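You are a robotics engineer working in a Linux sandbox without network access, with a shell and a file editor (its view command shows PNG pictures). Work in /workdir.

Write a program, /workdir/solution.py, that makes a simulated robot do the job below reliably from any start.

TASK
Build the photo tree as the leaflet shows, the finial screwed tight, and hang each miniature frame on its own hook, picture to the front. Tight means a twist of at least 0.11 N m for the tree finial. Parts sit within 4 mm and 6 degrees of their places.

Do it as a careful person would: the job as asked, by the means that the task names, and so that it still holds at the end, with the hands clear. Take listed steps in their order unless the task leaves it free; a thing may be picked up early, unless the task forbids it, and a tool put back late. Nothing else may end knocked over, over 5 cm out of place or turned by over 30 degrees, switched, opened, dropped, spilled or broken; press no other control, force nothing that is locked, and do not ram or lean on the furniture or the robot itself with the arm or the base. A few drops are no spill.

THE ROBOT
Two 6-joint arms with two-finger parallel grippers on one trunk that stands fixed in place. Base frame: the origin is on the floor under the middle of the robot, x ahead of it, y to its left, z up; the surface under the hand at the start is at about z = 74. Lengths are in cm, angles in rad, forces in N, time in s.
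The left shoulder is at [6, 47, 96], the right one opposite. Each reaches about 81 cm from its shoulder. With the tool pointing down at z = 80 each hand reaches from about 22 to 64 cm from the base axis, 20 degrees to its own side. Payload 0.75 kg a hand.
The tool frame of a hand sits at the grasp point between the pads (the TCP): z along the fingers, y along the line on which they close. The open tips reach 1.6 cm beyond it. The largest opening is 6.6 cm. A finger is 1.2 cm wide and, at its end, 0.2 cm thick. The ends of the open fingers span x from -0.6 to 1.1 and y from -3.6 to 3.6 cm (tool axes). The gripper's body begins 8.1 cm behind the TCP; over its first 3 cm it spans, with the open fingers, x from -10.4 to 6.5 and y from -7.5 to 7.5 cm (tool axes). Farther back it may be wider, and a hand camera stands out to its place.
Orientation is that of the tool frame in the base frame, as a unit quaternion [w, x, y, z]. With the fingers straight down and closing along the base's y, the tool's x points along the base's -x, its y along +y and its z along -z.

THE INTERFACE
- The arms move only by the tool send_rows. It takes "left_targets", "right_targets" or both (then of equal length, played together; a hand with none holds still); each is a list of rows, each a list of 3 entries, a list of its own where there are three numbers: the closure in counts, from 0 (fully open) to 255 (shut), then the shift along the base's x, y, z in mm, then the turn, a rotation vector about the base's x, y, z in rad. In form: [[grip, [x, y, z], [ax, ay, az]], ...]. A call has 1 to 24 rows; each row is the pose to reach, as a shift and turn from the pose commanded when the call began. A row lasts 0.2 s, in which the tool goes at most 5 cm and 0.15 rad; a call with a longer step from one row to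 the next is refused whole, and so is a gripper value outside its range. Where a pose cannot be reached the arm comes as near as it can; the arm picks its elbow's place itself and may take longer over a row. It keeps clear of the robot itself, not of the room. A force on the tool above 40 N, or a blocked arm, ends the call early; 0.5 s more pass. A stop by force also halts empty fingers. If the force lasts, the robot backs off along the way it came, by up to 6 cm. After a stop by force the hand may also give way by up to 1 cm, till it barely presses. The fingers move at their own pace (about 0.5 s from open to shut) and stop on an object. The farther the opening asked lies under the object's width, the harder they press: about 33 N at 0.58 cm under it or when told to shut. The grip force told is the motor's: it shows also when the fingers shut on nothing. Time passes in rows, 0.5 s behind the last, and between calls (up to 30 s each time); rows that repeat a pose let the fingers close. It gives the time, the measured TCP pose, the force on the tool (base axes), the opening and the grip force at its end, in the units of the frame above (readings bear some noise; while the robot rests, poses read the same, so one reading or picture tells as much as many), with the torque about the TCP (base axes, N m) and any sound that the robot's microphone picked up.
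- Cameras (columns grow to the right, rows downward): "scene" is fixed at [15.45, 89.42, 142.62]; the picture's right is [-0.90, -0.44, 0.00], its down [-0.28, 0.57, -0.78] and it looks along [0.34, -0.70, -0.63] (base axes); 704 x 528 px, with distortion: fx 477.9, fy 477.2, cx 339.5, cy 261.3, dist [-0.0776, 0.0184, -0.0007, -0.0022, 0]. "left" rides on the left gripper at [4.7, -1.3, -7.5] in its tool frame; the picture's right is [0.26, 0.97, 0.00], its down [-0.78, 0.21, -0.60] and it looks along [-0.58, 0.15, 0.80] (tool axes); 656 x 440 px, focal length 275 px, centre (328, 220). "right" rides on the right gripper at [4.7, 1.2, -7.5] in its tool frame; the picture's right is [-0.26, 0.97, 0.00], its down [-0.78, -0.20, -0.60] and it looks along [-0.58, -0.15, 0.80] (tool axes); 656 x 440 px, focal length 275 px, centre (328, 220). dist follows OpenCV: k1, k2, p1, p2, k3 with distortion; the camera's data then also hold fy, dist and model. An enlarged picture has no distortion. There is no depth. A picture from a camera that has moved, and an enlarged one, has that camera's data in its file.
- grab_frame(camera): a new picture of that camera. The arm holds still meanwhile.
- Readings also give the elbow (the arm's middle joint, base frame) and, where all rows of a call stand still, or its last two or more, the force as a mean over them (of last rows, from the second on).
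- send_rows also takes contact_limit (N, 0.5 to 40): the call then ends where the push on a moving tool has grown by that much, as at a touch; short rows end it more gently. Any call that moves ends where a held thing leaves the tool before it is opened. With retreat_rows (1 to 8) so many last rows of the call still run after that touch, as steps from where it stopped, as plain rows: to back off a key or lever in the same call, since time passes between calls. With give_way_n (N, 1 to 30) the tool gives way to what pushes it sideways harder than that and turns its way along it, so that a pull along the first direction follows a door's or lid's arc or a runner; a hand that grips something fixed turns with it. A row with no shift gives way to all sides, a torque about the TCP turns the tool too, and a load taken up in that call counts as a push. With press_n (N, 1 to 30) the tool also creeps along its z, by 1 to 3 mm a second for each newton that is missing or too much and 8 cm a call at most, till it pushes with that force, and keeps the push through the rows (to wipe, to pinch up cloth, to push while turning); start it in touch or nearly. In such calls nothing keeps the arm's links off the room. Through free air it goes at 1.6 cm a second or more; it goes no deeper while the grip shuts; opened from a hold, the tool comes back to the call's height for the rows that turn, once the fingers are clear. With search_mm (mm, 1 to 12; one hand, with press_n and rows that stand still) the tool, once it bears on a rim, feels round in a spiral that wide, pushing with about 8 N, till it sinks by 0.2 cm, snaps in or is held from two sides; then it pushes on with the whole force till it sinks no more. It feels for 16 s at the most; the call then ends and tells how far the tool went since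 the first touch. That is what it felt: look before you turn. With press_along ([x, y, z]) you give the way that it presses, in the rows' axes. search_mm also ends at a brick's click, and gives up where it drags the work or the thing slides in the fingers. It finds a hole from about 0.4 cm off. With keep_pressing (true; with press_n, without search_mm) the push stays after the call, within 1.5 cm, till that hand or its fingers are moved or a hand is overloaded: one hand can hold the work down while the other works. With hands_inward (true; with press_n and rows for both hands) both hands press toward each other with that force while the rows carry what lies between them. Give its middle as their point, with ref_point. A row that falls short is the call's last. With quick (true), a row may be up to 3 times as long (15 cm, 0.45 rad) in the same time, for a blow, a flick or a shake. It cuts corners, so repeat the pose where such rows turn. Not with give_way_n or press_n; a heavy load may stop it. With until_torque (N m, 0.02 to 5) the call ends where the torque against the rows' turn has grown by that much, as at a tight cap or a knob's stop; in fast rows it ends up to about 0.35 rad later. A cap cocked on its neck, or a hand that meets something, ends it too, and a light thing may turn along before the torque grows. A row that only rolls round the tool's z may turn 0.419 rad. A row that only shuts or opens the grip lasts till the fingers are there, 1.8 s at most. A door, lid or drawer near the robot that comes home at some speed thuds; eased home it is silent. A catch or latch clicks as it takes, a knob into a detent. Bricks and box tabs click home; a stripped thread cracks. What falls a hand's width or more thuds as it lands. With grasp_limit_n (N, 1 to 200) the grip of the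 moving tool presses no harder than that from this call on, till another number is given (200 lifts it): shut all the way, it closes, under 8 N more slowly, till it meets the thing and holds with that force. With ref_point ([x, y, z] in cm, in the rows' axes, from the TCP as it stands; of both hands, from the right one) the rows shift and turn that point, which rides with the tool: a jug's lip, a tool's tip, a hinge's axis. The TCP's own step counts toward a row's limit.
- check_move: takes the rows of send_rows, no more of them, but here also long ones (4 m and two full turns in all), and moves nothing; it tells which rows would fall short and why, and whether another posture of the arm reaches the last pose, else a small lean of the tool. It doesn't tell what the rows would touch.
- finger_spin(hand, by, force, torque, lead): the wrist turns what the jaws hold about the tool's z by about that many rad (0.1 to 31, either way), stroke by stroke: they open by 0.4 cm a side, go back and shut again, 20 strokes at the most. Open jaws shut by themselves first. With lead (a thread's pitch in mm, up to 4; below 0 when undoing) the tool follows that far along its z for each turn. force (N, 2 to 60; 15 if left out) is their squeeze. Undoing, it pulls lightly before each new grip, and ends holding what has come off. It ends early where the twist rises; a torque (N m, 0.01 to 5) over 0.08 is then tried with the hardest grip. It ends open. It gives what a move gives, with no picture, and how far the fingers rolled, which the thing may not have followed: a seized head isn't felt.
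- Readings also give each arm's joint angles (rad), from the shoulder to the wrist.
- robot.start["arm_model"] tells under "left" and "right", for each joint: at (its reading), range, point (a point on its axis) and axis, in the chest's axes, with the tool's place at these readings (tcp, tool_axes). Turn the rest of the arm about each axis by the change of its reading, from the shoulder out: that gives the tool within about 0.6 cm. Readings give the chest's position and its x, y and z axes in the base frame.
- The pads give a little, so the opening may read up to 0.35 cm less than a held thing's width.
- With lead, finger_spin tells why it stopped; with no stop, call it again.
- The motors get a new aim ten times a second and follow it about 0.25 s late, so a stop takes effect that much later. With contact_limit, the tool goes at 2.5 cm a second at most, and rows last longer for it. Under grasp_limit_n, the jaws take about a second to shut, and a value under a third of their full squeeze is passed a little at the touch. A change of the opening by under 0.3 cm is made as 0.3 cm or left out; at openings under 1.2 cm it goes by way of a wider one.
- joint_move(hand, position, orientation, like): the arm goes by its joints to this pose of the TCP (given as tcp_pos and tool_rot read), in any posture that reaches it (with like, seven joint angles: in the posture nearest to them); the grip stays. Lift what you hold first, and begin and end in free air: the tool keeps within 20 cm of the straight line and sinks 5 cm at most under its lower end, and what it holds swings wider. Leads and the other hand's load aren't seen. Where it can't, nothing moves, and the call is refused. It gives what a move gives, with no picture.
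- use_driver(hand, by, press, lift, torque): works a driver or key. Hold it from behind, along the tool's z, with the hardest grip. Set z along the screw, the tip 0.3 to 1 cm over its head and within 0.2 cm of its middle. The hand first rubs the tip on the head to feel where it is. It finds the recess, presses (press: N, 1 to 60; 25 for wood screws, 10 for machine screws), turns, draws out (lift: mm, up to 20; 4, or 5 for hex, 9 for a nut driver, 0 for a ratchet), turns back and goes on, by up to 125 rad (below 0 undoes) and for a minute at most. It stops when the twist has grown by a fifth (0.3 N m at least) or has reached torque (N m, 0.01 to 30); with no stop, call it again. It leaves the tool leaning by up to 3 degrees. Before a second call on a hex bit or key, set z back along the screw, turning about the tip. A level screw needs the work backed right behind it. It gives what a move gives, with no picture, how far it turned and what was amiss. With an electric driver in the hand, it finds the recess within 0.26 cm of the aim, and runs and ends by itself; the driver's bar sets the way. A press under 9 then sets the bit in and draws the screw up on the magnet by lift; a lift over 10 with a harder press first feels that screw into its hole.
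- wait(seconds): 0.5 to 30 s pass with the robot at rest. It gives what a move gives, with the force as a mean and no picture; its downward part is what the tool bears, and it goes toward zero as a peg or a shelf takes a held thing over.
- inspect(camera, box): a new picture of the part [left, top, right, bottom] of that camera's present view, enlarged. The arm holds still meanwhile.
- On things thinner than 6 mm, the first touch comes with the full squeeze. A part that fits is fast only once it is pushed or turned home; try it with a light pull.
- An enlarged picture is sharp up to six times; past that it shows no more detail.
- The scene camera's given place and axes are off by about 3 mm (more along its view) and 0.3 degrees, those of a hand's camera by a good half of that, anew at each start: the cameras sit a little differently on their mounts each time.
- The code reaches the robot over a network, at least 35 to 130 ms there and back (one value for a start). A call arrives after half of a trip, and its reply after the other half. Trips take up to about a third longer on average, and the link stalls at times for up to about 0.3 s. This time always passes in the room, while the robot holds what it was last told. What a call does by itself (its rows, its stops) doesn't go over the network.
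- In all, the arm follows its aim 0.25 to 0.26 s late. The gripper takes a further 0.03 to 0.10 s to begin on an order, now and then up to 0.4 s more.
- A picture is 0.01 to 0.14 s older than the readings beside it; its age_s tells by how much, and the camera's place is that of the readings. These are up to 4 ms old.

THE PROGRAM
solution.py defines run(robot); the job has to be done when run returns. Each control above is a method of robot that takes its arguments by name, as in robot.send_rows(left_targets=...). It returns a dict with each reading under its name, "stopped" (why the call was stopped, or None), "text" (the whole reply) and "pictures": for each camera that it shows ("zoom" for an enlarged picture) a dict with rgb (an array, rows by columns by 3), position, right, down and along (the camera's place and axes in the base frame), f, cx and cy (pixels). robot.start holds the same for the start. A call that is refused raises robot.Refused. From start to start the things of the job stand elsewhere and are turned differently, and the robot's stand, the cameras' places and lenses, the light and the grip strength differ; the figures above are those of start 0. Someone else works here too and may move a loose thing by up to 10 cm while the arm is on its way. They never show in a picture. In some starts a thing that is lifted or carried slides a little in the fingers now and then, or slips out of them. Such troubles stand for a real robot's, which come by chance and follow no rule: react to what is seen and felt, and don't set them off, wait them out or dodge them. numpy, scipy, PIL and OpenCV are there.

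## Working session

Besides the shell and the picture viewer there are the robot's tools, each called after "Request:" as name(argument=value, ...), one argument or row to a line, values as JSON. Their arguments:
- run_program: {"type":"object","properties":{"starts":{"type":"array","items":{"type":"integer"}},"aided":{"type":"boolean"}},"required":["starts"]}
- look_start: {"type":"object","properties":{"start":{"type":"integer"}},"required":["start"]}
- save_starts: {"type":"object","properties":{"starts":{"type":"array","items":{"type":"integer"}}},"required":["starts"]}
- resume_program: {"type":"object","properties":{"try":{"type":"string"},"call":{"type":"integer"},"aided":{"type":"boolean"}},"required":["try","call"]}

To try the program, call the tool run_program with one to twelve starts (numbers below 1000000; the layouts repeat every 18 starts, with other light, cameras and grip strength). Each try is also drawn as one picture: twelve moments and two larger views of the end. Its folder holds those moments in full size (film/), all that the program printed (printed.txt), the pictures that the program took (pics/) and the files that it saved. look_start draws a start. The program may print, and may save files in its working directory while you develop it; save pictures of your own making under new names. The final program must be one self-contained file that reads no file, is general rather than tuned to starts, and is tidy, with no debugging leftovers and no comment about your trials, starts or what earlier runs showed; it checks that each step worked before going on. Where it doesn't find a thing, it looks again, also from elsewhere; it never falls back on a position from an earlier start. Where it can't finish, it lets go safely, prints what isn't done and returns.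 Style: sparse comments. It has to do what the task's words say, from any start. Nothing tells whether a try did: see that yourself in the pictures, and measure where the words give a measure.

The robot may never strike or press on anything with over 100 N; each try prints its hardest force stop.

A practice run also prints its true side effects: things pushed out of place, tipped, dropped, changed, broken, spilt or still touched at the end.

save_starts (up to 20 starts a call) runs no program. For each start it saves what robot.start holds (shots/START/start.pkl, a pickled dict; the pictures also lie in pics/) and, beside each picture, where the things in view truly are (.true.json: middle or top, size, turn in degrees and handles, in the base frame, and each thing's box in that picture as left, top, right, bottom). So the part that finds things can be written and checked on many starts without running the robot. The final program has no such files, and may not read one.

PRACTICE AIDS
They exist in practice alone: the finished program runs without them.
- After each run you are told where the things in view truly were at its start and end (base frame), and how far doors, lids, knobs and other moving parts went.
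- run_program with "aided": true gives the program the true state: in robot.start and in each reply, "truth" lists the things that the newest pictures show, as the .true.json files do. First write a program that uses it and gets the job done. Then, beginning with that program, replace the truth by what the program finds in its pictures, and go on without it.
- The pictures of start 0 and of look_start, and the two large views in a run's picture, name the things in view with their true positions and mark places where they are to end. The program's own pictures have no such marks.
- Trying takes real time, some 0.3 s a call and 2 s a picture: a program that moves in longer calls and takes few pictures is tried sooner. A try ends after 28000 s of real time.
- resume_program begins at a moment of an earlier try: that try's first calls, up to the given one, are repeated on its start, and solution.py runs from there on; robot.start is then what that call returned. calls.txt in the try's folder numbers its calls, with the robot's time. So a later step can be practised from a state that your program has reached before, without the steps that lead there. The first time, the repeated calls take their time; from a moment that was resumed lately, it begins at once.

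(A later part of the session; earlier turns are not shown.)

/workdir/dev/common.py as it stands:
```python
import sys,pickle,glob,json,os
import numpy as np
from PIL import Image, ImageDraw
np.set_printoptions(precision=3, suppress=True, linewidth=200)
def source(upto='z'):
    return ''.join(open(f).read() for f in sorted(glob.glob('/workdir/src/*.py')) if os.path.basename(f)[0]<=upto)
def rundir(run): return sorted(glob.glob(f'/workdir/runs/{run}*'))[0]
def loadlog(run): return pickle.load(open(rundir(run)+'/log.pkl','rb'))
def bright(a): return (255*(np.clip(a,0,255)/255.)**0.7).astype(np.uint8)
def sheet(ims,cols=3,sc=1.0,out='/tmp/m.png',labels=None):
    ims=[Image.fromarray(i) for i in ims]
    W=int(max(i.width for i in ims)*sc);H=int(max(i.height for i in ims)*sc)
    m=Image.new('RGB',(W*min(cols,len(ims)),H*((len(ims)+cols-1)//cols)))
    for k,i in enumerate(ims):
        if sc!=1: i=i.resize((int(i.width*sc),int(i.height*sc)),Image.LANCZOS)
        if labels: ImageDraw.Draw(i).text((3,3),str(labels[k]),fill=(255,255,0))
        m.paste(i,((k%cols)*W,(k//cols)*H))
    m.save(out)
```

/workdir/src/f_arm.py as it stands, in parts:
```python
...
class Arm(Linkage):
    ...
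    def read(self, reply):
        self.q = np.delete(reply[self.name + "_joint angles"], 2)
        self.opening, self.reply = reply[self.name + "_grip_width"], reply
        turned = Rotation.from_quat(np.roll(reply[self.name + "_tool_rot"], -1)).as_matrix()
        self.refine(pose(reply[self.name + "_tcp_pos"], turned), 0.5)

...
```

```bash
cd /workdir && ls src dev && wc -l src/*.py && python3 dev/make.py && python3 -c "import ast;ast.parse(open('solution.py').read())" && cat src/f_arm.py
```

```text
dev:
all_truth.py
b_models_old.py
calib_an.py
calls.py
colours.py
colours2.py
common.py
data.py
e1.py
e2.py
e3.py
e4.py
ed.py
fake.py
kin0.py
leaf.py
lib0.py
make.py
maps.py
mont.py
palm_view.py
parts0.py
pnp.py
replay.py
servo_an.py
shape.py
show.py
sites.py
stat_insert.py
t_search.py
t_survey.py
vis0.py
vis_check.py
viz.py
why.py
world4.pkl
x_collect.py
x_drop.py
x_flip.py
x_leaf.py
x_palm.py
x_plate.py
x_servo.py
x_settle.py
x_spin.py
x_spin2.py
x_survey.py
x_truth.py
z_debug.py

src:
a_geom.py
b_models.py
c_parts.py
d_state.py
e_vision.py
e_wide.py
f_arm.py
g_site.py
h_plan.py
i_find.py
j_job.py
   132 src/a_geom.py
   147 src/b_models.py
    99 src/c_parts.py
    93 src/d_state.py
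   191 src/e_vision.py
   112 src/e_wide.py
   309 src/f_arm.py
   248 src/g_site.py
   211 src/h_plan.py
   221 src/i_find.py
   694 src/j_job.py
  2457 total
# ---------------------------------------------------------------- the arms

UPPER, ELBOW_OFFSET, FORE, WRIST = 30.0, 5.955, 30.0, 19.97
LOW = np.array([-1.6, -1.7, 0.36, -2.95, -1.72, -2.95])
HIGH = np.array([2.2, 1.15, 2.95, 2.95, 2.12, 2.95])
LEVER = np.array([45.0, 50.0, 35.0, 12.0, 20.0, 8.0])
DOWN = np.diag([-1.0, 1, -1, 1])
COUNTS = ((0, 0.99, 1.9, 3.51, 4.99, OPEN), (255, 215, 180, 120, 60, 0))


def about_y(a):
    c, s = np.cos(a), np.sin(a)
    return np.array([[c, 0, s], [0, 1, 0], [-s, 0, c]])


def about_z(a):
    c, s = np.cos(a), np.sin(a)
    return np.array([[c, -s, 0], [s, c, 0], [0, 0, 1]])


def facing(yaw, pitch):
    """Fingers down, then leaned by `pitch` degrees toward the heading `yaw`."""
    return turn(Z, yaw) @ turn(Y, -pitch) @ DOWN


class Linkage:
    """The nominal kinematics of one arm."""

    def __init__(self, side):
        self.side, self.shoulder = side, np.array([6.0, 47.0 * side, 96.0])

    def chain(self, q):
        """The tool's pose, and a point and the direction of each joint's axis."""
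        R1 = about_z(-self.side * q[0])
        R3 = R1 @ about_y(q[1] + q[2])
        R4 = R3 @ about_z(-self.side * q[3])
        R6 = R4 @ about_y(q[4]) @ about_z(-self.side * q[5])
        elbow = self.shoulder + R1 @ about_y(q[1]) @ (ELBOW_OFFSET, 0, UPPER)
        wrist = elbow + FORE * R3[:, 2]
        points = np.array([self.shoulder, self.shoulder, elbow, wrist, wrist, wrist])
        axes = np.array([-self.side * Z, R1[:, 1], R1[:, 1], -self.side * R3[:, 2], R4[:, 1], -self.side * R6[:, 2]])
        return pose(wrist + WRIST * R6[:, 2], R6), points, axes

    def angles(self, T):
        """For each tool pose the two postures with the elbow up, the wrist bent either way; NaN out of reach."""
        x, y, h = np.moveaxis(T[..., :3, 3] - WRIST * T[..., :3, 2] - self.shoulder, -1, 0)
        r, upper = np.hypot(x, y), np.hypot(UPPER, ELBOW_OFFSET)
        cos = (r * r + h * h - upper ** 2 - FORE ** 2) / (2 * upper * FORE)
        bend = np.arccos(np.where(abs(cos) < 1, cos, np.nan))
        heading, lead = np.arctan2(y, x), np.arctan2(ELBOW_OFFSET, UPPER)
        lift = np.arctan2(r, h) - np.arctan2(FORE * np.sin(bend), upper + FORE * cos)
        c, s, cp, sp = np.cos(heading), np.sin(heading), np.cos(lift + bend), np.sin(lift + bend)
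        forearm = np.stack([np.stack(v, -1) for v in ((c * cp, s * cp, -sp), (-s, c, 0 * c), (c * sp, s * sp, cp))], -2)
        M = forearm @ T[..., :3, :3]
        roll, spin = np.arctan2(M[..., 1, 2], M[..., 0, 2]), np.arctan2(M[..., 2, 1], -M[..., 2, 0])
        q = np.stack([-self.side * heading, lift - lead, bend + lead, -self.side * roll,
                      np.arccos(np.clip(M[..., 2, 2], -1, 1)), -self.side * spin], -1)
        return np.stack([q, q * (1, 1, 1, 1, -1, 1) - np.copysign((0, 0, 0, np.pi, 0, np.pi), q)], -2)

    def strain(self, T):
        """A cost for working in these postures. It grows toward the joints' limits and toward a straight wrist."""
        q = self.angles(T)
        room = np.minimum(q - LOW, HIGH - q)
        room[..., 4] = np.minimum(room[..., 4], abs(q[..., 4]) - 0.14)
        cost = (np.maximum(1 - room / (0.3, 0.3, 0.5, 0.3, 0.3, 0.3), 0) ** 2).sum(-1) * 2
        return np.where((room > 0).all(-1), cost + 0.1 * abs(q[..., 3]) + 0.1 * abs(q[..., 5]), np.inf)

    def load(self, q):
        """Gravity's torque on each joint, in N m."""
        T, points, axes = self.chain(q)
        centres = np.array([(points[1] + points[2]) / 2, (points[2] + points[3]) / 2, points[3] + 8 * T[:3, 2]])
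        weights = np.array([[8, 8, 9], [8, 8, 9], [0, 8, 9], [0, 0, 9], [0, 0, 9], [0, 0, 0]]) / 100
        arm = weights @ centres - weights.sum(1)[:, None] * points
        return arm[:, 0] * axes[:, 1] - arm[:, 1] * axes[:, 0]

    def balls(self, q):
        """Centres and radii of spheres round the links, the last three round the hand."""
        T, points, _ = self.chain(q)
        t = np.linspace(0, 1, 7)[:, None]
        centres = np.vstack([points[1] + t * (points[2] - points[1]), points[2] + t[1:] * (points[3] - points[2]),
                             apply(T, [(0, 0, -16), (-1.5, 0, -10), (0, 0, -3)])])
        return centres, np.array([7, 5, 4, 4, 4, 5, 6, 6, 5, 4.5, 4.5, 5, 4.5, 5.5, 9.5, 6])


class Arm(Linkage):
    """An arm whose joints stick, sag and read a little wrong. `T` is where its tool truly is."""

    WOBBLE = np.array([2.0, 2.5, 2.5, 4.0, 4.0, 4.0]) / 1000
    NOISE = np.array([0.5, 0.5, 0.6, 0.8, 0.8, 0.8]) / 1000

    def __init__(self, robot, belief, name):
        super().__init__(1 if name == "left" else -1)
        self.robot, self.belief, self.name = robot, belief, name
        # Joint offsets, joint flex under gravity, the shoulder's place, and what changes from move to move.
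        sigma = np.r_[np.full(6, 0.03), 0, 0.002, 0.004, 0.01, 0.01, 0, np.full(3, 0.25), self.WOBBLE]
        self.error, self.at = np.zeros(len(sigma)), belief.add(self, sigma)
        self.slack, self.count, self.held, self.dropped = np.zeros(6), 0, None, False
        self.read(robot.start)
        self.command, self.astray = self.aim(), True
        self.mount = inv(self.T) @ camera_pose(robot.start["pictures"][name])
        self.camera = Thing(belief, name, None, self, self.mount, spread(0.15, 0.15, 0.25, 0.25))
        self.fingers = Thing(belief, "fingers", None, self, np.eye(4), spread(0.02, 0.02, 0.1, 0.1))

    def read(self, reply):
        self.q = np.delete(reply[self.name + "_joint angles"], 2)
        self.opening, self.reply = reply[self.name + "_grip_width"], reply
        turned = Rotation.from_quat(np.roll(reply[self.name + "_tool_rot"], -1)).as_matrix()
        self.refine(pose(reply[self.name + "_tcp_pos"], turned), 0.5)

    def refine(self, tool, turn_weight):
        """Joint angles are rounded; the tool's pose tells them more finely."""
        T, points, axes = self.chain(self.q)
        weight = np.r_[np.full(3, 0.1), np.full(3, turn_weight)]
        J = np.vstack([cross(axes, T[:3, 3] - points).T, axes.T]) * weight[:, None]
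        self.q = self.q + np.linalg.solve(J.T @ J + np.eye(6), J.T @ (gap(tool, T) * weight))
        self.frames = None

    def true_angles(self, q):
        return q + self.error[:6] + self.error[6:12] * self.load(q) + self.error[15:]

    def true_chain(self, q):
        T, points, axes = self.chain(self.true_angles(q))
        return pose(self.error[12:15]) @ T, points + self.error[12:15], axes

    @property
    def T(self):
        self.frames = self.frames or self.true_chain(self.q)
        return self.frames[0]

    @property
    def bend(self):
        return int(self.true_angles(self.q)[4] < 0)

    def outline(self, eye, q=None):
        """The models that may hide things from this camera, each with its pose and a margin."""
        T, points, axes = self.true_chain(self.q if q is None else q)
        shapes = [(finger_model(round(self.opening, 1)), T, 0.15)]
        if eye is not self.camera:
            shapes += [(palm_model(self.side), T, 0.0), (ELBOW, pointing(points[2], axes[2]), 0.0)]
            shapes += [(LINK, pointing(a, b - a), 0.0) for a, b in ((points[1], points[2]), (points[2], points[3]))]
        return shapes

    def jacobian(self):
        _, points, axes = self.frames or self.true_chain(self.q)
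        screws = np.vstack([cross(points, axes).T, axes.T])
        J = np.zeros((6, len(self.belief.cov)))
        J[:, self.at] = np.hstack([screws, screws * self.load(self.q), np.eye(6, 3), screws])
        return J

    def nudge(self, d):
        self.error, self.frames = self.error + d, None

    def posture(self, T, bend=None):
        """The joint readings at which the tool truly has this pose, the wrist bent as now unless told."""
        angles = self.angles(pose(-self.error[12:15]) @ T)[self.bend if bend is None else bend]
        if not ((angles > LOW - 0.1) & (angles < HIGH + 0.1)).all():
            raise Trouble(f"the {self.name} arm cannot reach there")
        q = angles
        for _ in range(2):
            q = q + angles - self.true_angles(q)
        return q

    def play(self, q):
        """Per joint: how far it hangs below its aim, and half the width of the band in which it sticks."""
        load = self.load(q)
        return (np.array([0, 2.9, 0, 0, 0, 0]) * load / 1000,
                (np.array([2.2, 8, 5.5, 1.7, 2.2, 2]) + np.array([0, 1.45, 0, 0, 0, 0]) * abs(load)) / 1000)

    def aim(self):
        return self.q - self.play(self.q)[0] + self.slack

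    def moved(self, reply, aim, command):
        before = self.q
        self.read(reply)
        self.shaken(norm((self.q - before) * LEVER))
        sag = self.play(self.q)[0]
        self.command, self.slack = command, aim + sag - self.q
        self.dropped |= "left the tool" in (reply["stopped"] or "")
        if reply["stopped"] or "out of reach" in reply["text"] or abs(self.slack).max() > 0.4:
            note("ASTRAY", self.slack, self.q, reply["stopped"] or reply["text"][-300:])  #D
            self.command, self.slack, self.astray = self.q, sag, True
            raise Stopped(reply["stopped"] or f"the {self.name} arm fell short")

    def send(self, aims, **how):
        """One call through these joint aims."""
        bias, origin = self.command - self.aim(), self.chain(self.command)[0]
        steps = [gap(self.chain(a + bias)[0], origin) for a in aims]
        rows = [[int(self.count), (10 * d[:3]).tolist(), d[3:].tolist()] for d in steps]
        self.moved(self.robot.send_rows(**{self.name + "_targets": rows}, **how), aims[-1], aims[-1] + bias)

    def swing(self, q):
        """A move by the joints. It leaves the commanded pose known."""
        aim = q - self.play(q)[0]
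        T = self.chain(aim)[0]
        turned = np.roll(Rotation.from_matrix(T[:3, :3]).as_quat(), 1)
        reply = self.robot.joint_move(hand=self.name, position=T[:3, 3].tolist(), orientation=turned.tolist(),
                                      like=np.insert(aim, 2, 0).tolist())
        self.astray = False
        self.moved(reply, aim, aim)

    def drive(self, path, pace=3.0, touching=False, **how):
        """Follow these postures, leading each joint by its play."""
        aims, q, slack, way, leg = [], self.q, self.slack, np.zeros(6), np.zeros(6)
        for goal in path:
            sag, band = self.play(goal)
            step = np.where(abs(goal - q) * LEVER > 0.012, goal - q, 0)
            now = np.sign(step)
            leg = np.where(now * way < 0, 0, leg) + abs(step)
            way = np.where(now != 0, now, way)
            slack = np.where(now != 0, now * np.maximum(0.85 * band, now * slack), slack)
            if not aims:
                aims.append(q - self.play(q)[0] + slack)
            q = q + step
            aims.append(q - sag + slack)
        aims += [aims[-1]] * 3
        while aims:
            rows, last = [], self.aim()
            while aims and len(rows) < 24:
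                n, over = 1, np.inf
                while over > 1:
                    step = (aims[0] - last) / n
                    d = gap(self.chain(last + step)[0], self.chain(last)[0])
                    over = max(norm(d[:3]) / pace, norm(d[3:]) / min(0.05 * pace, 0.12), abs(step).max() / 0.15)
                    n = int(n * over) + 1 if over > 1 else n
                last = last + step
                rows.append(last)
                aims = aims[n == 1:]
            self.send(rows, **how)
        if not touching:
            pulled = (way != 0) & (way * (q - self.q) < leg - 0.0007)
            self.slack = np.where(pulled, way * self.play(self.q)[1], self.slack)

    def line(self, T, pace=1.5, **how):
        """Move the tool straight to this pose."""
        start, d = self.T, gap(T, self.T)
        n = int(max(norm(d[:3]) / pace, norm(d[3:]) / 0.1)) + 1
        path = np.array([self.posture(nudged(start, d * i / n)) for i in range(1, n + 1)])
        if abs(np.diff(np.vstack([self.q, path]), axis=0)).max() > 0.7:
            raise Trouble(f"the {self.name} wrist would have to flip")
        self.drive(path, max(pace, 1.0) * 1.3, **how)

    def settle(self, T, within=0.1, point=PINCH, tries=6, give=(1, 1, 1), **how):
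        """Bring the tool to this pose. `point` is the place on it that matters; `give` widens `within` per axis."""
        weight = 1 / np.r_[within * np.array(give), np.full(3, 0.008 + 0.05 * within)]
        for k in range(tries):
            miss = gap(T @ pose(point), self.T @ pose(point)) * weight
            if norm(miss) < 1 + 0.12 * k:
                return True
            # Turning the shoulder or the elbow back is coarse, so the other joints make up small errors.
            _, points, axes = self.frames
            J = np.vstack([cross(axes, apply(self.T, point) - points).T, axes.T]) * weight[:, None]
            way = np.sign(self.slack) * (0, 1, 1, 0, 0, 0)
            fine = lsq_linear(J, miss, (np.where(way > 0, 0, -1), np.where(way < 0, 0, 1)), "bvls")
            if norm(fine.fun) < 0.7 and norm(fine.x * LEVER) < 0.8:
                self.drive([self.q + fine.x], **how)
            else:
                self.line(T, **how)
        return False

    def urge(self, d, point):
        """Push a point of the tool aside by the light joints alone, so that the arm keeps pressing down."""
        _, points, axes = self.true_chain(self.q)
        J = np.vstack([cross(axes, apply(self.T, point) - points).T * np.c_[1, 1, 0.3].T, 5 * axes.T]) * (1, 0, 0, 1, 1, 1)
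        self.send([self.aim() + np.linalg.pinv(J)[:, :3] @ d] * 2)

    def roll(self, angle, advance=0.0):
        """Turn the last joint, a positive angle screwing in, while the tool advances along its axis."""
        n = int(abs(angle) / 0.14) + 1
        d = self.posture(self.T @ shift(z=advance)) - self.q - self.side * angle * np.eye(6)[5]
        aims = [self.aim() + d * min(i / n, 1) for i in range(1, n + 2)]
        for i in range(0, len(aims), 24):
            self.send(aims[i:i + 24])

    def twist(self):
        """The torque, in N m, with which the hand screws in."""
        return -self.T[:3, 2] @ self.reply[self.name + "_ft_torque"]

    def slack_off(self):
        """Stop pushing: no joint is left aiming beyond its play."""
        band = self.play(self.q)[1]
        self.send([self.aim() - self.slack + np.clip(self.slack, -0.5 * band, 0.5 * band)])

    def jaws(self, opening, **how):
        self.count, self.dropped = round(np.interp(opening, *COUNTS)), False
        self.send([self.aim()] * 2, **how)

    def parked(self):
        """The posture in which the arm waits. With a part in hand it stays where it is."""
        return self.q if self.held else self.rest

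    def holds(self):
        return bool(self.held) and self.opening > max(0.8 * self.grasp.width - 0.45, 0.1) and not self.dropped

    def distrust(self):
        offsets = slice(self.at.start, self.at.start + 6)
        self.belief.fade(offsets, 1, np.array([0.012, 0.015, 0.015, 0.03, 0.025, 0.025]))

    def shaken(self, travel):
        keep = np.exp(-travel / 15)
        wobble = slice(self.at.stop - 6, self.at.stop)
        self.error[15:] *= keep
        self.belief.fade(wobble, keep, np.hypot(self.WOBBLE * np.sqrt(1 - keep ** 2), self.NOISE * min(travel * 5, 1)))
        self.frames = None


def camera_pose(shot):
    return pose(shot["position"], Rotation.from_matrix(np.array([shot["right"], shot["down"], shot["along"]]).T).as_matrix())
```

```bash
cd /workdir && sed -n 1,360p src/j_job.py
```

```text
# ---------------------------------------------------------------- handling

STROKE = 4.2
BAIL = Z * BAIL_TOP
STEADY = {"trunk": [0, 0, 90], "branch": [0, 0, 0, 61, -113], "finial": [0, 90], "frame": [-90, 90], "plate": [-90, 90]}
HANGING = np.array([0.1, 0.4, 0.05, 0.5 * DEG, 0.5 * DEG, 4 * DEG])
SLIDE = np.array([0.25, 0.01, 0.25, 0.2 * DEG, 3 * DEG, 0.2 * DEG])


def close_to(thing, point, radius):
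    """The points of a thing's surface near a point of its own, in base axes."""
    cloud = thing.model.cloud if thing.model else point[None]
    return apply(thing.T, cloud[norm(cloud - point) < radius])


class Handler(Finder):
    """Takes parts and sets them down, watching them as it does."""

    def watch(self, arm, points, needed, wide=True, sure=0.0):
        """Measure from where the arm is: the whole view, then the region round the points from both cameras."""
        if arm.held:
            arm.held.loosen(SLIDE, PINCH)
        for doubt in (0.6, 2, 0):
            views = [self.look(arm.camera)] if wide else []
            views.append(self.look(arm.camera, points))
            if self.lens(self.scene).shows(points).mean() > 0.3:
                views.append(self.look(self.scene, points))
            marks = {thing: [view[thing].match.mean() for view in views if thing in view and len(view[thing].P) > 14] for thing in needed}
            weak, wide = [thing for thing, mark in marks.items() if mark and (min(mark) < 0.35 or max(mark) < sure)], True
            if not weak:
                break
            note("WEAK", [(t.name, np.round(marks[t], 2)) for t in weak])  #D
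            if doubt and set(weak) & set(self.tree()):
                self.follow_tree(arm.camera)
            for thing in weak:
                if thing is arm.held:
                    thing.loosen(doubt * (3 * SLIDE + spread(0, 0, 4, 4)), PINCH)
                else:
                    self.unsettle(thing, doubt)
        for thing in weak:
            if max(marks[thing]) < max(sure, 0.5) or (np.mean(marks[thing]) < 0.42 and thing not in self.tree()):
                raise Missing(thing)
        return {thing: min(mark, default=9) for thing, mark in marks.items()}  #D

    def unsettle(self, thing, amount):
        """Allow that a thing has moved: within its play if it is in the tree, else with what it stands on."""
        if thing in self.tree():
            self.stir(1.2 * amount, 3 * amount)
            thing.loosen(amount * spread(0.1, 0.15, 1, 3))
        elif thing.kind in ("board", "foot"):
            thing.loosen(amount * spread(0.5, 0, 0, 3))
        else:
            thing.loosen(amount * spread(0.6, 0.15, 2, 6))
            if thing.parent in (self.branch_board, self.frame_board):
                self.unsettle(thing.parent, amount / 2)

    def tree(self):
        """The parts that the foot carries."""
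        things = [self.foot]
        for thing in things:
            things += [t for t in self.things if t.parent is thing]
        return things[1:]

    def covered(self, thing):
        """Whether it is a piece of the stem with the next one on top of it."""
        return any(thing is self.parts[a] and self.parts[b] in self.tree() for a, b in zip(STACK, [*STACK, "finial"][1:]))

    def stir(self, lean, spin):
        """The pieces of the stem have play, and may have moved within it. Those of the trunk tend to tip together."""
        together = np.zeros((len(self.belief.cov), 2))
        for thing in self.tree():
            if thing.name in STACK:
                thing.loosen(spread(0.005, 0.01 * lean, 0.5 * lean, spin))
                together[thing.at][3:] = thing.base[:2, :3].T * lean * DEG * (thing.kind == "trunk")
            elif thing.kind == "frame":
                thing.loosen(spread(0.02, 0, lean, spin), apply(thing.local, BAIL))
        self.belief.cov += together @ together.T

    def assume_upright(self):
        for thing in self.tree():
            if thing.name in STACK:
                thing.put(thing.parent, shift(z=STACK[thing.name][1]) @ turn(Z, yaw_of(thing.local)), spread(0.03, 0.03, 0.3, 1))
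            elif thing.kind == "frame" and thing.berth:
                thing.put(thing.parent, thing.berth.seat, HANGING, thing.pivot)

    def twists(self):
        return wrap(np.array([yaw_of(self.parts[name].T) for name in KNOTS]) - yaw_of(self.foot.T))

    def follow_tree(self, eye=None):
        """A frame's weight can tip the stem over to the end of its play, or back. The jolt can shift the frames."""
        tree = self.tree()
        frames = [thing for thing in tree if thing.kind == "frame"]
        for afresh in (False, True, True):
            if afresh:
                self.assume_upright()
            self.stir(1.6, 1.5)
            for frame in frames:
                frame.loosen(HANGING)
            pictures = [self.shoot(self.scene, np.vstack([outline_of(thing) for thing in tree])), eye and self.shoot(eye)]
            views = [fit(self.belief, picture, targets, self.things)
                     for targets in ([t for t in self.things if t not in frames], frames) for picture in pictures if picture]
            marks = [s.match.mean() for view in views for t, s in view.items() if t in tree and len(s.P) > 20]
            note("tree", np.round((inv(self.foot.T) @ self.parts["finial"].T)[:2, 3], 2), self.twists(), np.round(sorted(marks)[:3], 2))  #D
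            if min(marks, default=1) > 0.35:
                return

    def grip(self, arm, part, grasp, way, back=BACK_OFF, squeeze=200):
        """Close the hand on a part where it rests; `way` are the poses it is to have afterwards."""
        self.park(self.other(arm))
        self.travel(arm, part.T @ grasp.T @ shift(z=-back), [T @ grasp.T for T in [part.T, *way]], grasp.wide)
        self.unsettle(part, 0.4)
        for ahead, within, tries in ((2.4, 0.2, 2), (0, 0.12, 6)):
            before = apply(part.T @ grasp.T, PINCH)
            match = self.watch(arm, close_to(part, apply(grasp.T, PINCH), 4.5), [part])
            note("confirm", part.name, f"{match.get(part, 0):.2f}", np.round(10 * (apply(part.T @ grasp.T, PINCH) - before), 1))  #D
            if norm(apply(part.T @ grasp.T, PINCH) - before) > 0.8:
                raise Trouble(f"the {part.name} has moved")
            arm.settle(part.T @ grasp.T @ shift(z=-ahead), within, tries=tries)
        miss = gap(arm.T, part.T @ grasp.T)  #D
        arm.jaws(0, grasp_limit_n=squeeze)
        note("gripped", part.name, arm.opening, grasp.width, mm(miss))  #D
        if not max(grasp.width - 0.4, grasp.width / 3) < arm.opening < grasp.width + 0.3:
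            part.failed.append(grasp.T)
            self.let_go(arm, grasp.wide, back)
            raise Missing(part)

    def hold(self, arm, part, grasp, berth):
        self.grip(arm, part, grasp, berth.way, berth.back)
        part.pass_to(arm, spread(0.1, 0.1, 1.5, 1.5) * (1 if grasp.firm else 2))
        arm.held, arm.grasp = part, grasp

    def take(self, arm, part, grasp, berth):
        self.hold(arm, part, grasp, berth)
        if berth.kind == "hook":
            self.unhook(arm, berth)
        else:
            arm.line(pose(berth.owner.T[:3, :3] @ berth.shifts[0]) @ arm.T, 0.8)
            if berth.owner in (self.branch_board, self.frame_board):
                self.unsettle(berth.owner, 0.2)
        local = part.local  #D
        match = self.watch(arm, outline_of(part), [part]).get(part, 0)
        note("in hand", part.name, f"{match:.2f}", mm(gap(part.local, local)))  #D
        if part.tumbled:
            self.read_face(part, self.shoot(arm.camera, outline_of(part)))

    def unhook(self, arm, berth):
        lift, out = berth.shifts
        for _ in range(4):
            arm.settle(self.tool_for(arm, berth, lift), 0.2, apply(arm.held.local, BAIL), 2)
            self.follow_tree(arm.camera)
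            self.measure(arm, berth, BAIL, False)
            if self.offset(arm, berth, BAIL)[2] > 0.75:
                break
        arm.line(self.tool_for(arm, berth, out), 0.8)

    def let_go(self, arm, opening, back=BACK_OFF):
        arm.jaws(opening)
        arm.held = None
        arm.line(arm.T @ shift(z=-back))

    def leave(self, arm, berth, sigma):
        part = arm.held
        self.place(part, berth.owner, berth.seat, sigma, berth)
        self.let_go(arm, arm.grasp.wide, berth.back)
        if berth.kind == "hook":
            self.follow_tree(arm.camera)
        match = self.watch(arm, outline_of(part), [part], sure=0.62).get(part, 0)
        note("left", part.name, f"{match:.2f}", mm(gap(part.local, berth.seat)))  #D

    def tool_for(self, arm, berth, d):
        """The tool pose that holds the part shifted by d from its seat."""
        return berth.base @ pose(d) @ berth.seat @ inv(arm.held.local)

    def approach(self, arm, berth):
        seated = self.tool_for(arm, berth, 0 * Z)
        self.travel(arm, self.tool_for(arm, berth, berth.shifts[-1]), [seated, seated @ shift(z=-berth.back)])

    def offset(self, arm, berth, point=0 * Z):
        return gap(inv(berth.base) @ arm.held.T @ pose(point), berth.seat @ pose(point))

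    def measure(self, arm, berth, point, wide=True):
        """Look at a point of the held part and at the place where it is to go."""
        part, local = arm.held, arm.held.local
        points = np.vstack([close_to(part, point, 3.3), close_to(berth.owner, apply(berth.seat, point), 3.3)])
        branches = [thing for thing in self.tree() if thing.parent is berth.owner and thing.kind == "branch"]
        match = self.watch(arm, points, [part, berth.owner, *branches], wide)
        note("measure", f"{match.get(part, 0):.2f} {match.get(berth.owner, 0):.2f}", mm(self.offset(arm, berth)), "slid", mm(gap(part.local, local)), f"doubt {part.doubt(berth.owner, point):.3f}")  #D

    def sink(self, arm, berth, aside, step=0.4):
        """Lower the part toward its seat till it stops."""
        stalls, height = 0, self.offset(arm, berth)[2]
        while stalls < 2 and height > -0.3:
            before = height
            arm.line(self.tool_for(arm, berth, aside + Z * (height - step)), 0.4, touching=True)
            height = self.offset(arm, berth)[2]
            stalls = stalls + 1 + (height < 0.15) if before - height < 0.1 else 0
            note("  down", mm(self.offset(arm, berth)), arm.reply[arm.name + "_wrist_force"])  #D

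    def coax(self, arm, berth, entry):
        """Nudge a flat part across its slot till the lower corner drops in, then along it to the end, and straighten it."""
        origin, along = arm.held.local[:3, 3], berth.seat[:3, 0]
        for _ in range(7):
            self.unsettle(berth.owner, 0.15)
            self.measure(arm, berth, 0 * Z, False)
            miss = self.offset(arm, entry)[:3]
            if miss[2] > 0.42:
                arm.urge(-0.25 * np.sign(miss[1]) * berth.base[:3, 1], origin)
            elif miss @ along < 0.2:
                arm.urge(0.3 * berth.T[:3, 0], origin)
            else:
                self.sink(arm, entry, 0.35 * along)
                return self.sink(arm, berth, 0.05 * along)

    def insert(self, arm, berth):
        """Slide the held part down onto a tenon or into a slot. If it catches, try a little to each side."""
        origin, entry = arm.held.local[:3, 3], berth
        if arm.held.kind in ("plate", "frame"):
            # A flat part goes in by one corner, and the end of the slot then lines it up.
            entry = peg(berth.owner, shift(z=berth.depth - 0.24) @ berth.seat @ shift(x=-0.25) @ turn(Y, 6), 0.55)
        self.approach(arm, berth)
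        self.measure(arm, berth, 0 * Z)
        for aside in 0.07 * np.array([0 * X, 0 * X, -Y, Y, X, -X, 0 * X]):
            arm.settle(self.tool_for(arm, entry, Z * (entry.depth + 0.45)), 0.15, origin, 3)
            self.measure(arm, berth, 0 * Z, False)
            arm.settle(self.tool_for(arm, entry, aside + Z * (entry.depth + 0.15)), 0.06, origin, 8, (1, 1, 2.5))
            note("ready", mm(self.offset(arm, entry)))  #D
            self.sink(arm, entry, aside)
            if entry is not berth:
                self.coax(arm, berth, entry)
            self.stir(0.6, 0.5)
            self.measure(arm, berth, 0 * Z, berth.owner in self.tree())
            miss = self.offset(arm, berth)[:3]
            if -0.35 < miss[2] < max(0.2, berth.depth - 0.9) and norm(miss[:2]) < 0.5:
                return
            arm.line(self.tool_for(arm, berth, miss * (1, 1, 0) + Z * (entry.depth + 0.7)), 0.8)
            if berth.owner in self.tree():
                self.follow_tree(arm.camera)
        raise Trouble(f"the {arm.held.name} does not go in")

    def hang(self, arm, berth):
        (lift, out), stages = berth.shifts, []
        if norm(self.offset(arm, berth, BAIL)[:3]) > 1.6:
            self.approach(arm, berth)
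            stages = [(out + Y * 0.9, 0.15), (lift, 0.2)]
        self.stir(0.7, 1)
        self.measure(arm, berth, BAIL - Z)
        for d, within in stages + [(Z * 0.15, 0.15)]:
            for _ in range(3):
                arm.settle(self.tool_for(arm, berth, d), within, apply(arm.held.local, BAIL), 4)
                self.stir(0.3, 0.3)
                self.measure(arm, berth, BAIL - Z, False)
                miss = abs(self.offset(arm, berth, BAIL)[:3] - d)
                if (miss < (0.4, 0.7, 0.45)).all():
                    break
            else:
                raise Trouble(f"the {arm.held.name} frame misses its hook")

    def lay(self, arm, berth):
        self.approach(arm, berth)
        self.measure(arm, berth, 0 * Z)
        arm.settle(self.tool_for(arm, berth, Z * 0.5), 0.2, arm.held.local[:3, 3], 3)
        self.sink(arm, berth, 0 * Z)

    def set_down(self, arm, berth):
        how, doubt = {"hook": (self.hang, HANGING),
                      "table": (self.lay, spread(0.3, 0.1, 2, 4))}.get(berth.kind, (self.insert, spread(0.05, 0.15, 1.5, 3)))
        try:
            how(arm, berth)
        except Trouble:
            if arm.holds() and norm(self.offset(arm, berth)[:3]) < norm(berth.shifts[-1]) - 0.5:
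                start = self.offset(arm, berth)[:3] * (1, 1, 0)
                for d in berth.shifts:
                    arm.line(self.tool_for(arm, berth, start + d), 0.8)
            raise
        self.leave(arm, berth, doubt)


# ---------------------------------------------------------------- the job

def in_way(model, T, sweep, margin):
    return any(FOOT.clearance(apply(inv(at) @ T, model.cloud), margin) < margin for at in sweep)


class Job(Handler):
    def __init__(self, robot):
        super().__init__(robot)
        self.surveyed, self.site, self.done, self.touch_ups = False, None, [], 0

    def plan(self, part, goals, stops, patience=2):
        holder = next((arm for arm in self.arms if arm.held is part), None)
        start = None if holder else self.berth_of(part)
        planner = Planner(self, part, holder)
        found = planner.plan(start, goals)
        for enough in [8] + [np.inf] * patience:
            if not found or found[-1] > enough:
                stops += self.stops_for(part)
                found = planner.plan(start, goals, stops, 4)
        return found

    def bring(self, part, goals):
        """Get the part into a hand that can put it at one of the goals. Returns that arm and goal."""
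        stops = []
        for _ in range(10):
            found = self.plan(part, goals, stops)
            if not found:
                if part.parent not in self.arms and not part.berth:
                    self.shove(part)
                raise Trouble(f"no way to handle the {part.name}")
            arm, grasp, berth, cost = found
            note("plan", part.name, arm.name, "goal" if berth in goals else (berth.kind, np.round(berth.T[:3, 3], 1)), np.round(grasp.T[:3, 1:3].T.ravel(), 2), f"{cost:.1f}")  #D
            if arm.held is not part:
                self.take(arm, part, grasp, self.berth_of(part))
                snap(self, part.name + " in hand")  #D
            elif berth in goals:
                return arm, berth
            else:
                self.set_down(arm, berth)
        raise Trouble(f"the {part.name} does not get to its place")

    def berth_of(self, part):
        if part.berth:
            return Berth(part.berth.kind, part.parent, part.local, part.berth.shifts, pivot=part.pivot)
        return Berth("table", self.table, inv(self.table.T) @ part.T, [Z * 3.0])

    def free_spots(self, part, avoid=(), count=50):
        """Places on the table for the part, within reach, clear of other things and of the foot at the poses to avoid."""
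        room, spots, model = Room(self, self.left, [part]), [], part.model
        rests = [(rest_on(model, turn(X, tilt)), 0.5) for tilt in STEADY[part.kind]]
        if part.parent in self.arms and not part.parent.grasp.firm:
            rests.append((rest_on(model, facing(0, 20) @ pose(R=part.local), 0.3), 20))
        for i in range(30 * count):
            rest, cost = rests[len(spots) % len(rests) if i % 3 else 0]
            seat = shift(*RANDOM.uniform((-50, 6), (50, 36))) @ turn(Z, RANDOM.uniform(0, 360)) @ rest
            T, points = self.table.T @ seat, apply(seat, model.points)
            if (len(spots) < count and min(norm((T[:3, 3] - arm.shoulder)[:2]) for arm in self.arms) < 64 and points[:, 1].min() > 2
                    and LEAFLET.clearance(points, 2) >= 2 and room.to_things(model, T, 2.5) >= 2.5 and not in_way(model, T, avoid, 4)):
                spots.append(Berth("table", self.table, seat, [Z * 3.0], cost))
        return spots

    def shove(self, part):
        """Push a part that no grasp fits toward a free place, with the shut fingers."""
        spots = np.array([spot.T[:3, 3] for spot in self.free_spots(part, count=150)])
        cloud, centre, shut = apply(part.T, part.model.cloud), apply(part.T, part.model.centre), finger_model(0.0)
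        turns = np.array([facing(yaw, pitch) @ turn(Z, roll) @ pose(-PINCH)
                          for yaw, pitch, roll in grid(range(0, 360, 20), range(5, 70, 15), (0, 90, 180))])
        turns[:, 2, 3] = cloud[:, 2].min() + min(np.ptp(cloud[:, 2]) / 3, 0.4) - (turns[:, 2, :3] @ shut.points.T).min(1)
        rooms, options = Planner(self, part).rooms, []
        for way in around(Z, X, 20):
            if min(rooms[self.left].to_things(part.model, pose(way * d + Z * 0.6) @ part.T, 1) for d in (1, 2, 3, 4)) > 0:
                behind = ((cloud - centre) @ way)[abs((cloud - centre) @ cross(Z, way)) < 0.8].min() - 1.3
                paths = np.stack([pose(centre * (1, 1, 0) + way * (behind + d)) @ turns @ shift(z=-back)
                                  for d, back in ((0, 3), (0, 0), (2, 0), (4, 0), (6, 0), (6, 3))], 1)
                left = norm((spots - centre - 5 * way)[:, :2]).min()
                for arm in self.arms:
                    costs = arm.strain(paths).max(1)[:, 0] + left - 2 * paths[:, 1, 2, 2] ** 2
                    options += [(cost, arm, path) for cost, path in zip(costs, paths) if cost < np.inf]
        for _, arm, path in sorted(options, key=lambda option: option[0]):
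            if (all(shut.clearance(apply(inv(T), cloud), 1) > 0.3 for T in path[:2])
                    and all(rooms[arm].freedom(q, 0, 0.5) > 0.06 for q in arm.angles(path)[:, 0])):
                note("shove", part.name, arm.name, np.round(path[4, :3, 3] - path[1, :3, 3], 1), np.round(path[1, :3, 2], 2))  #D
```

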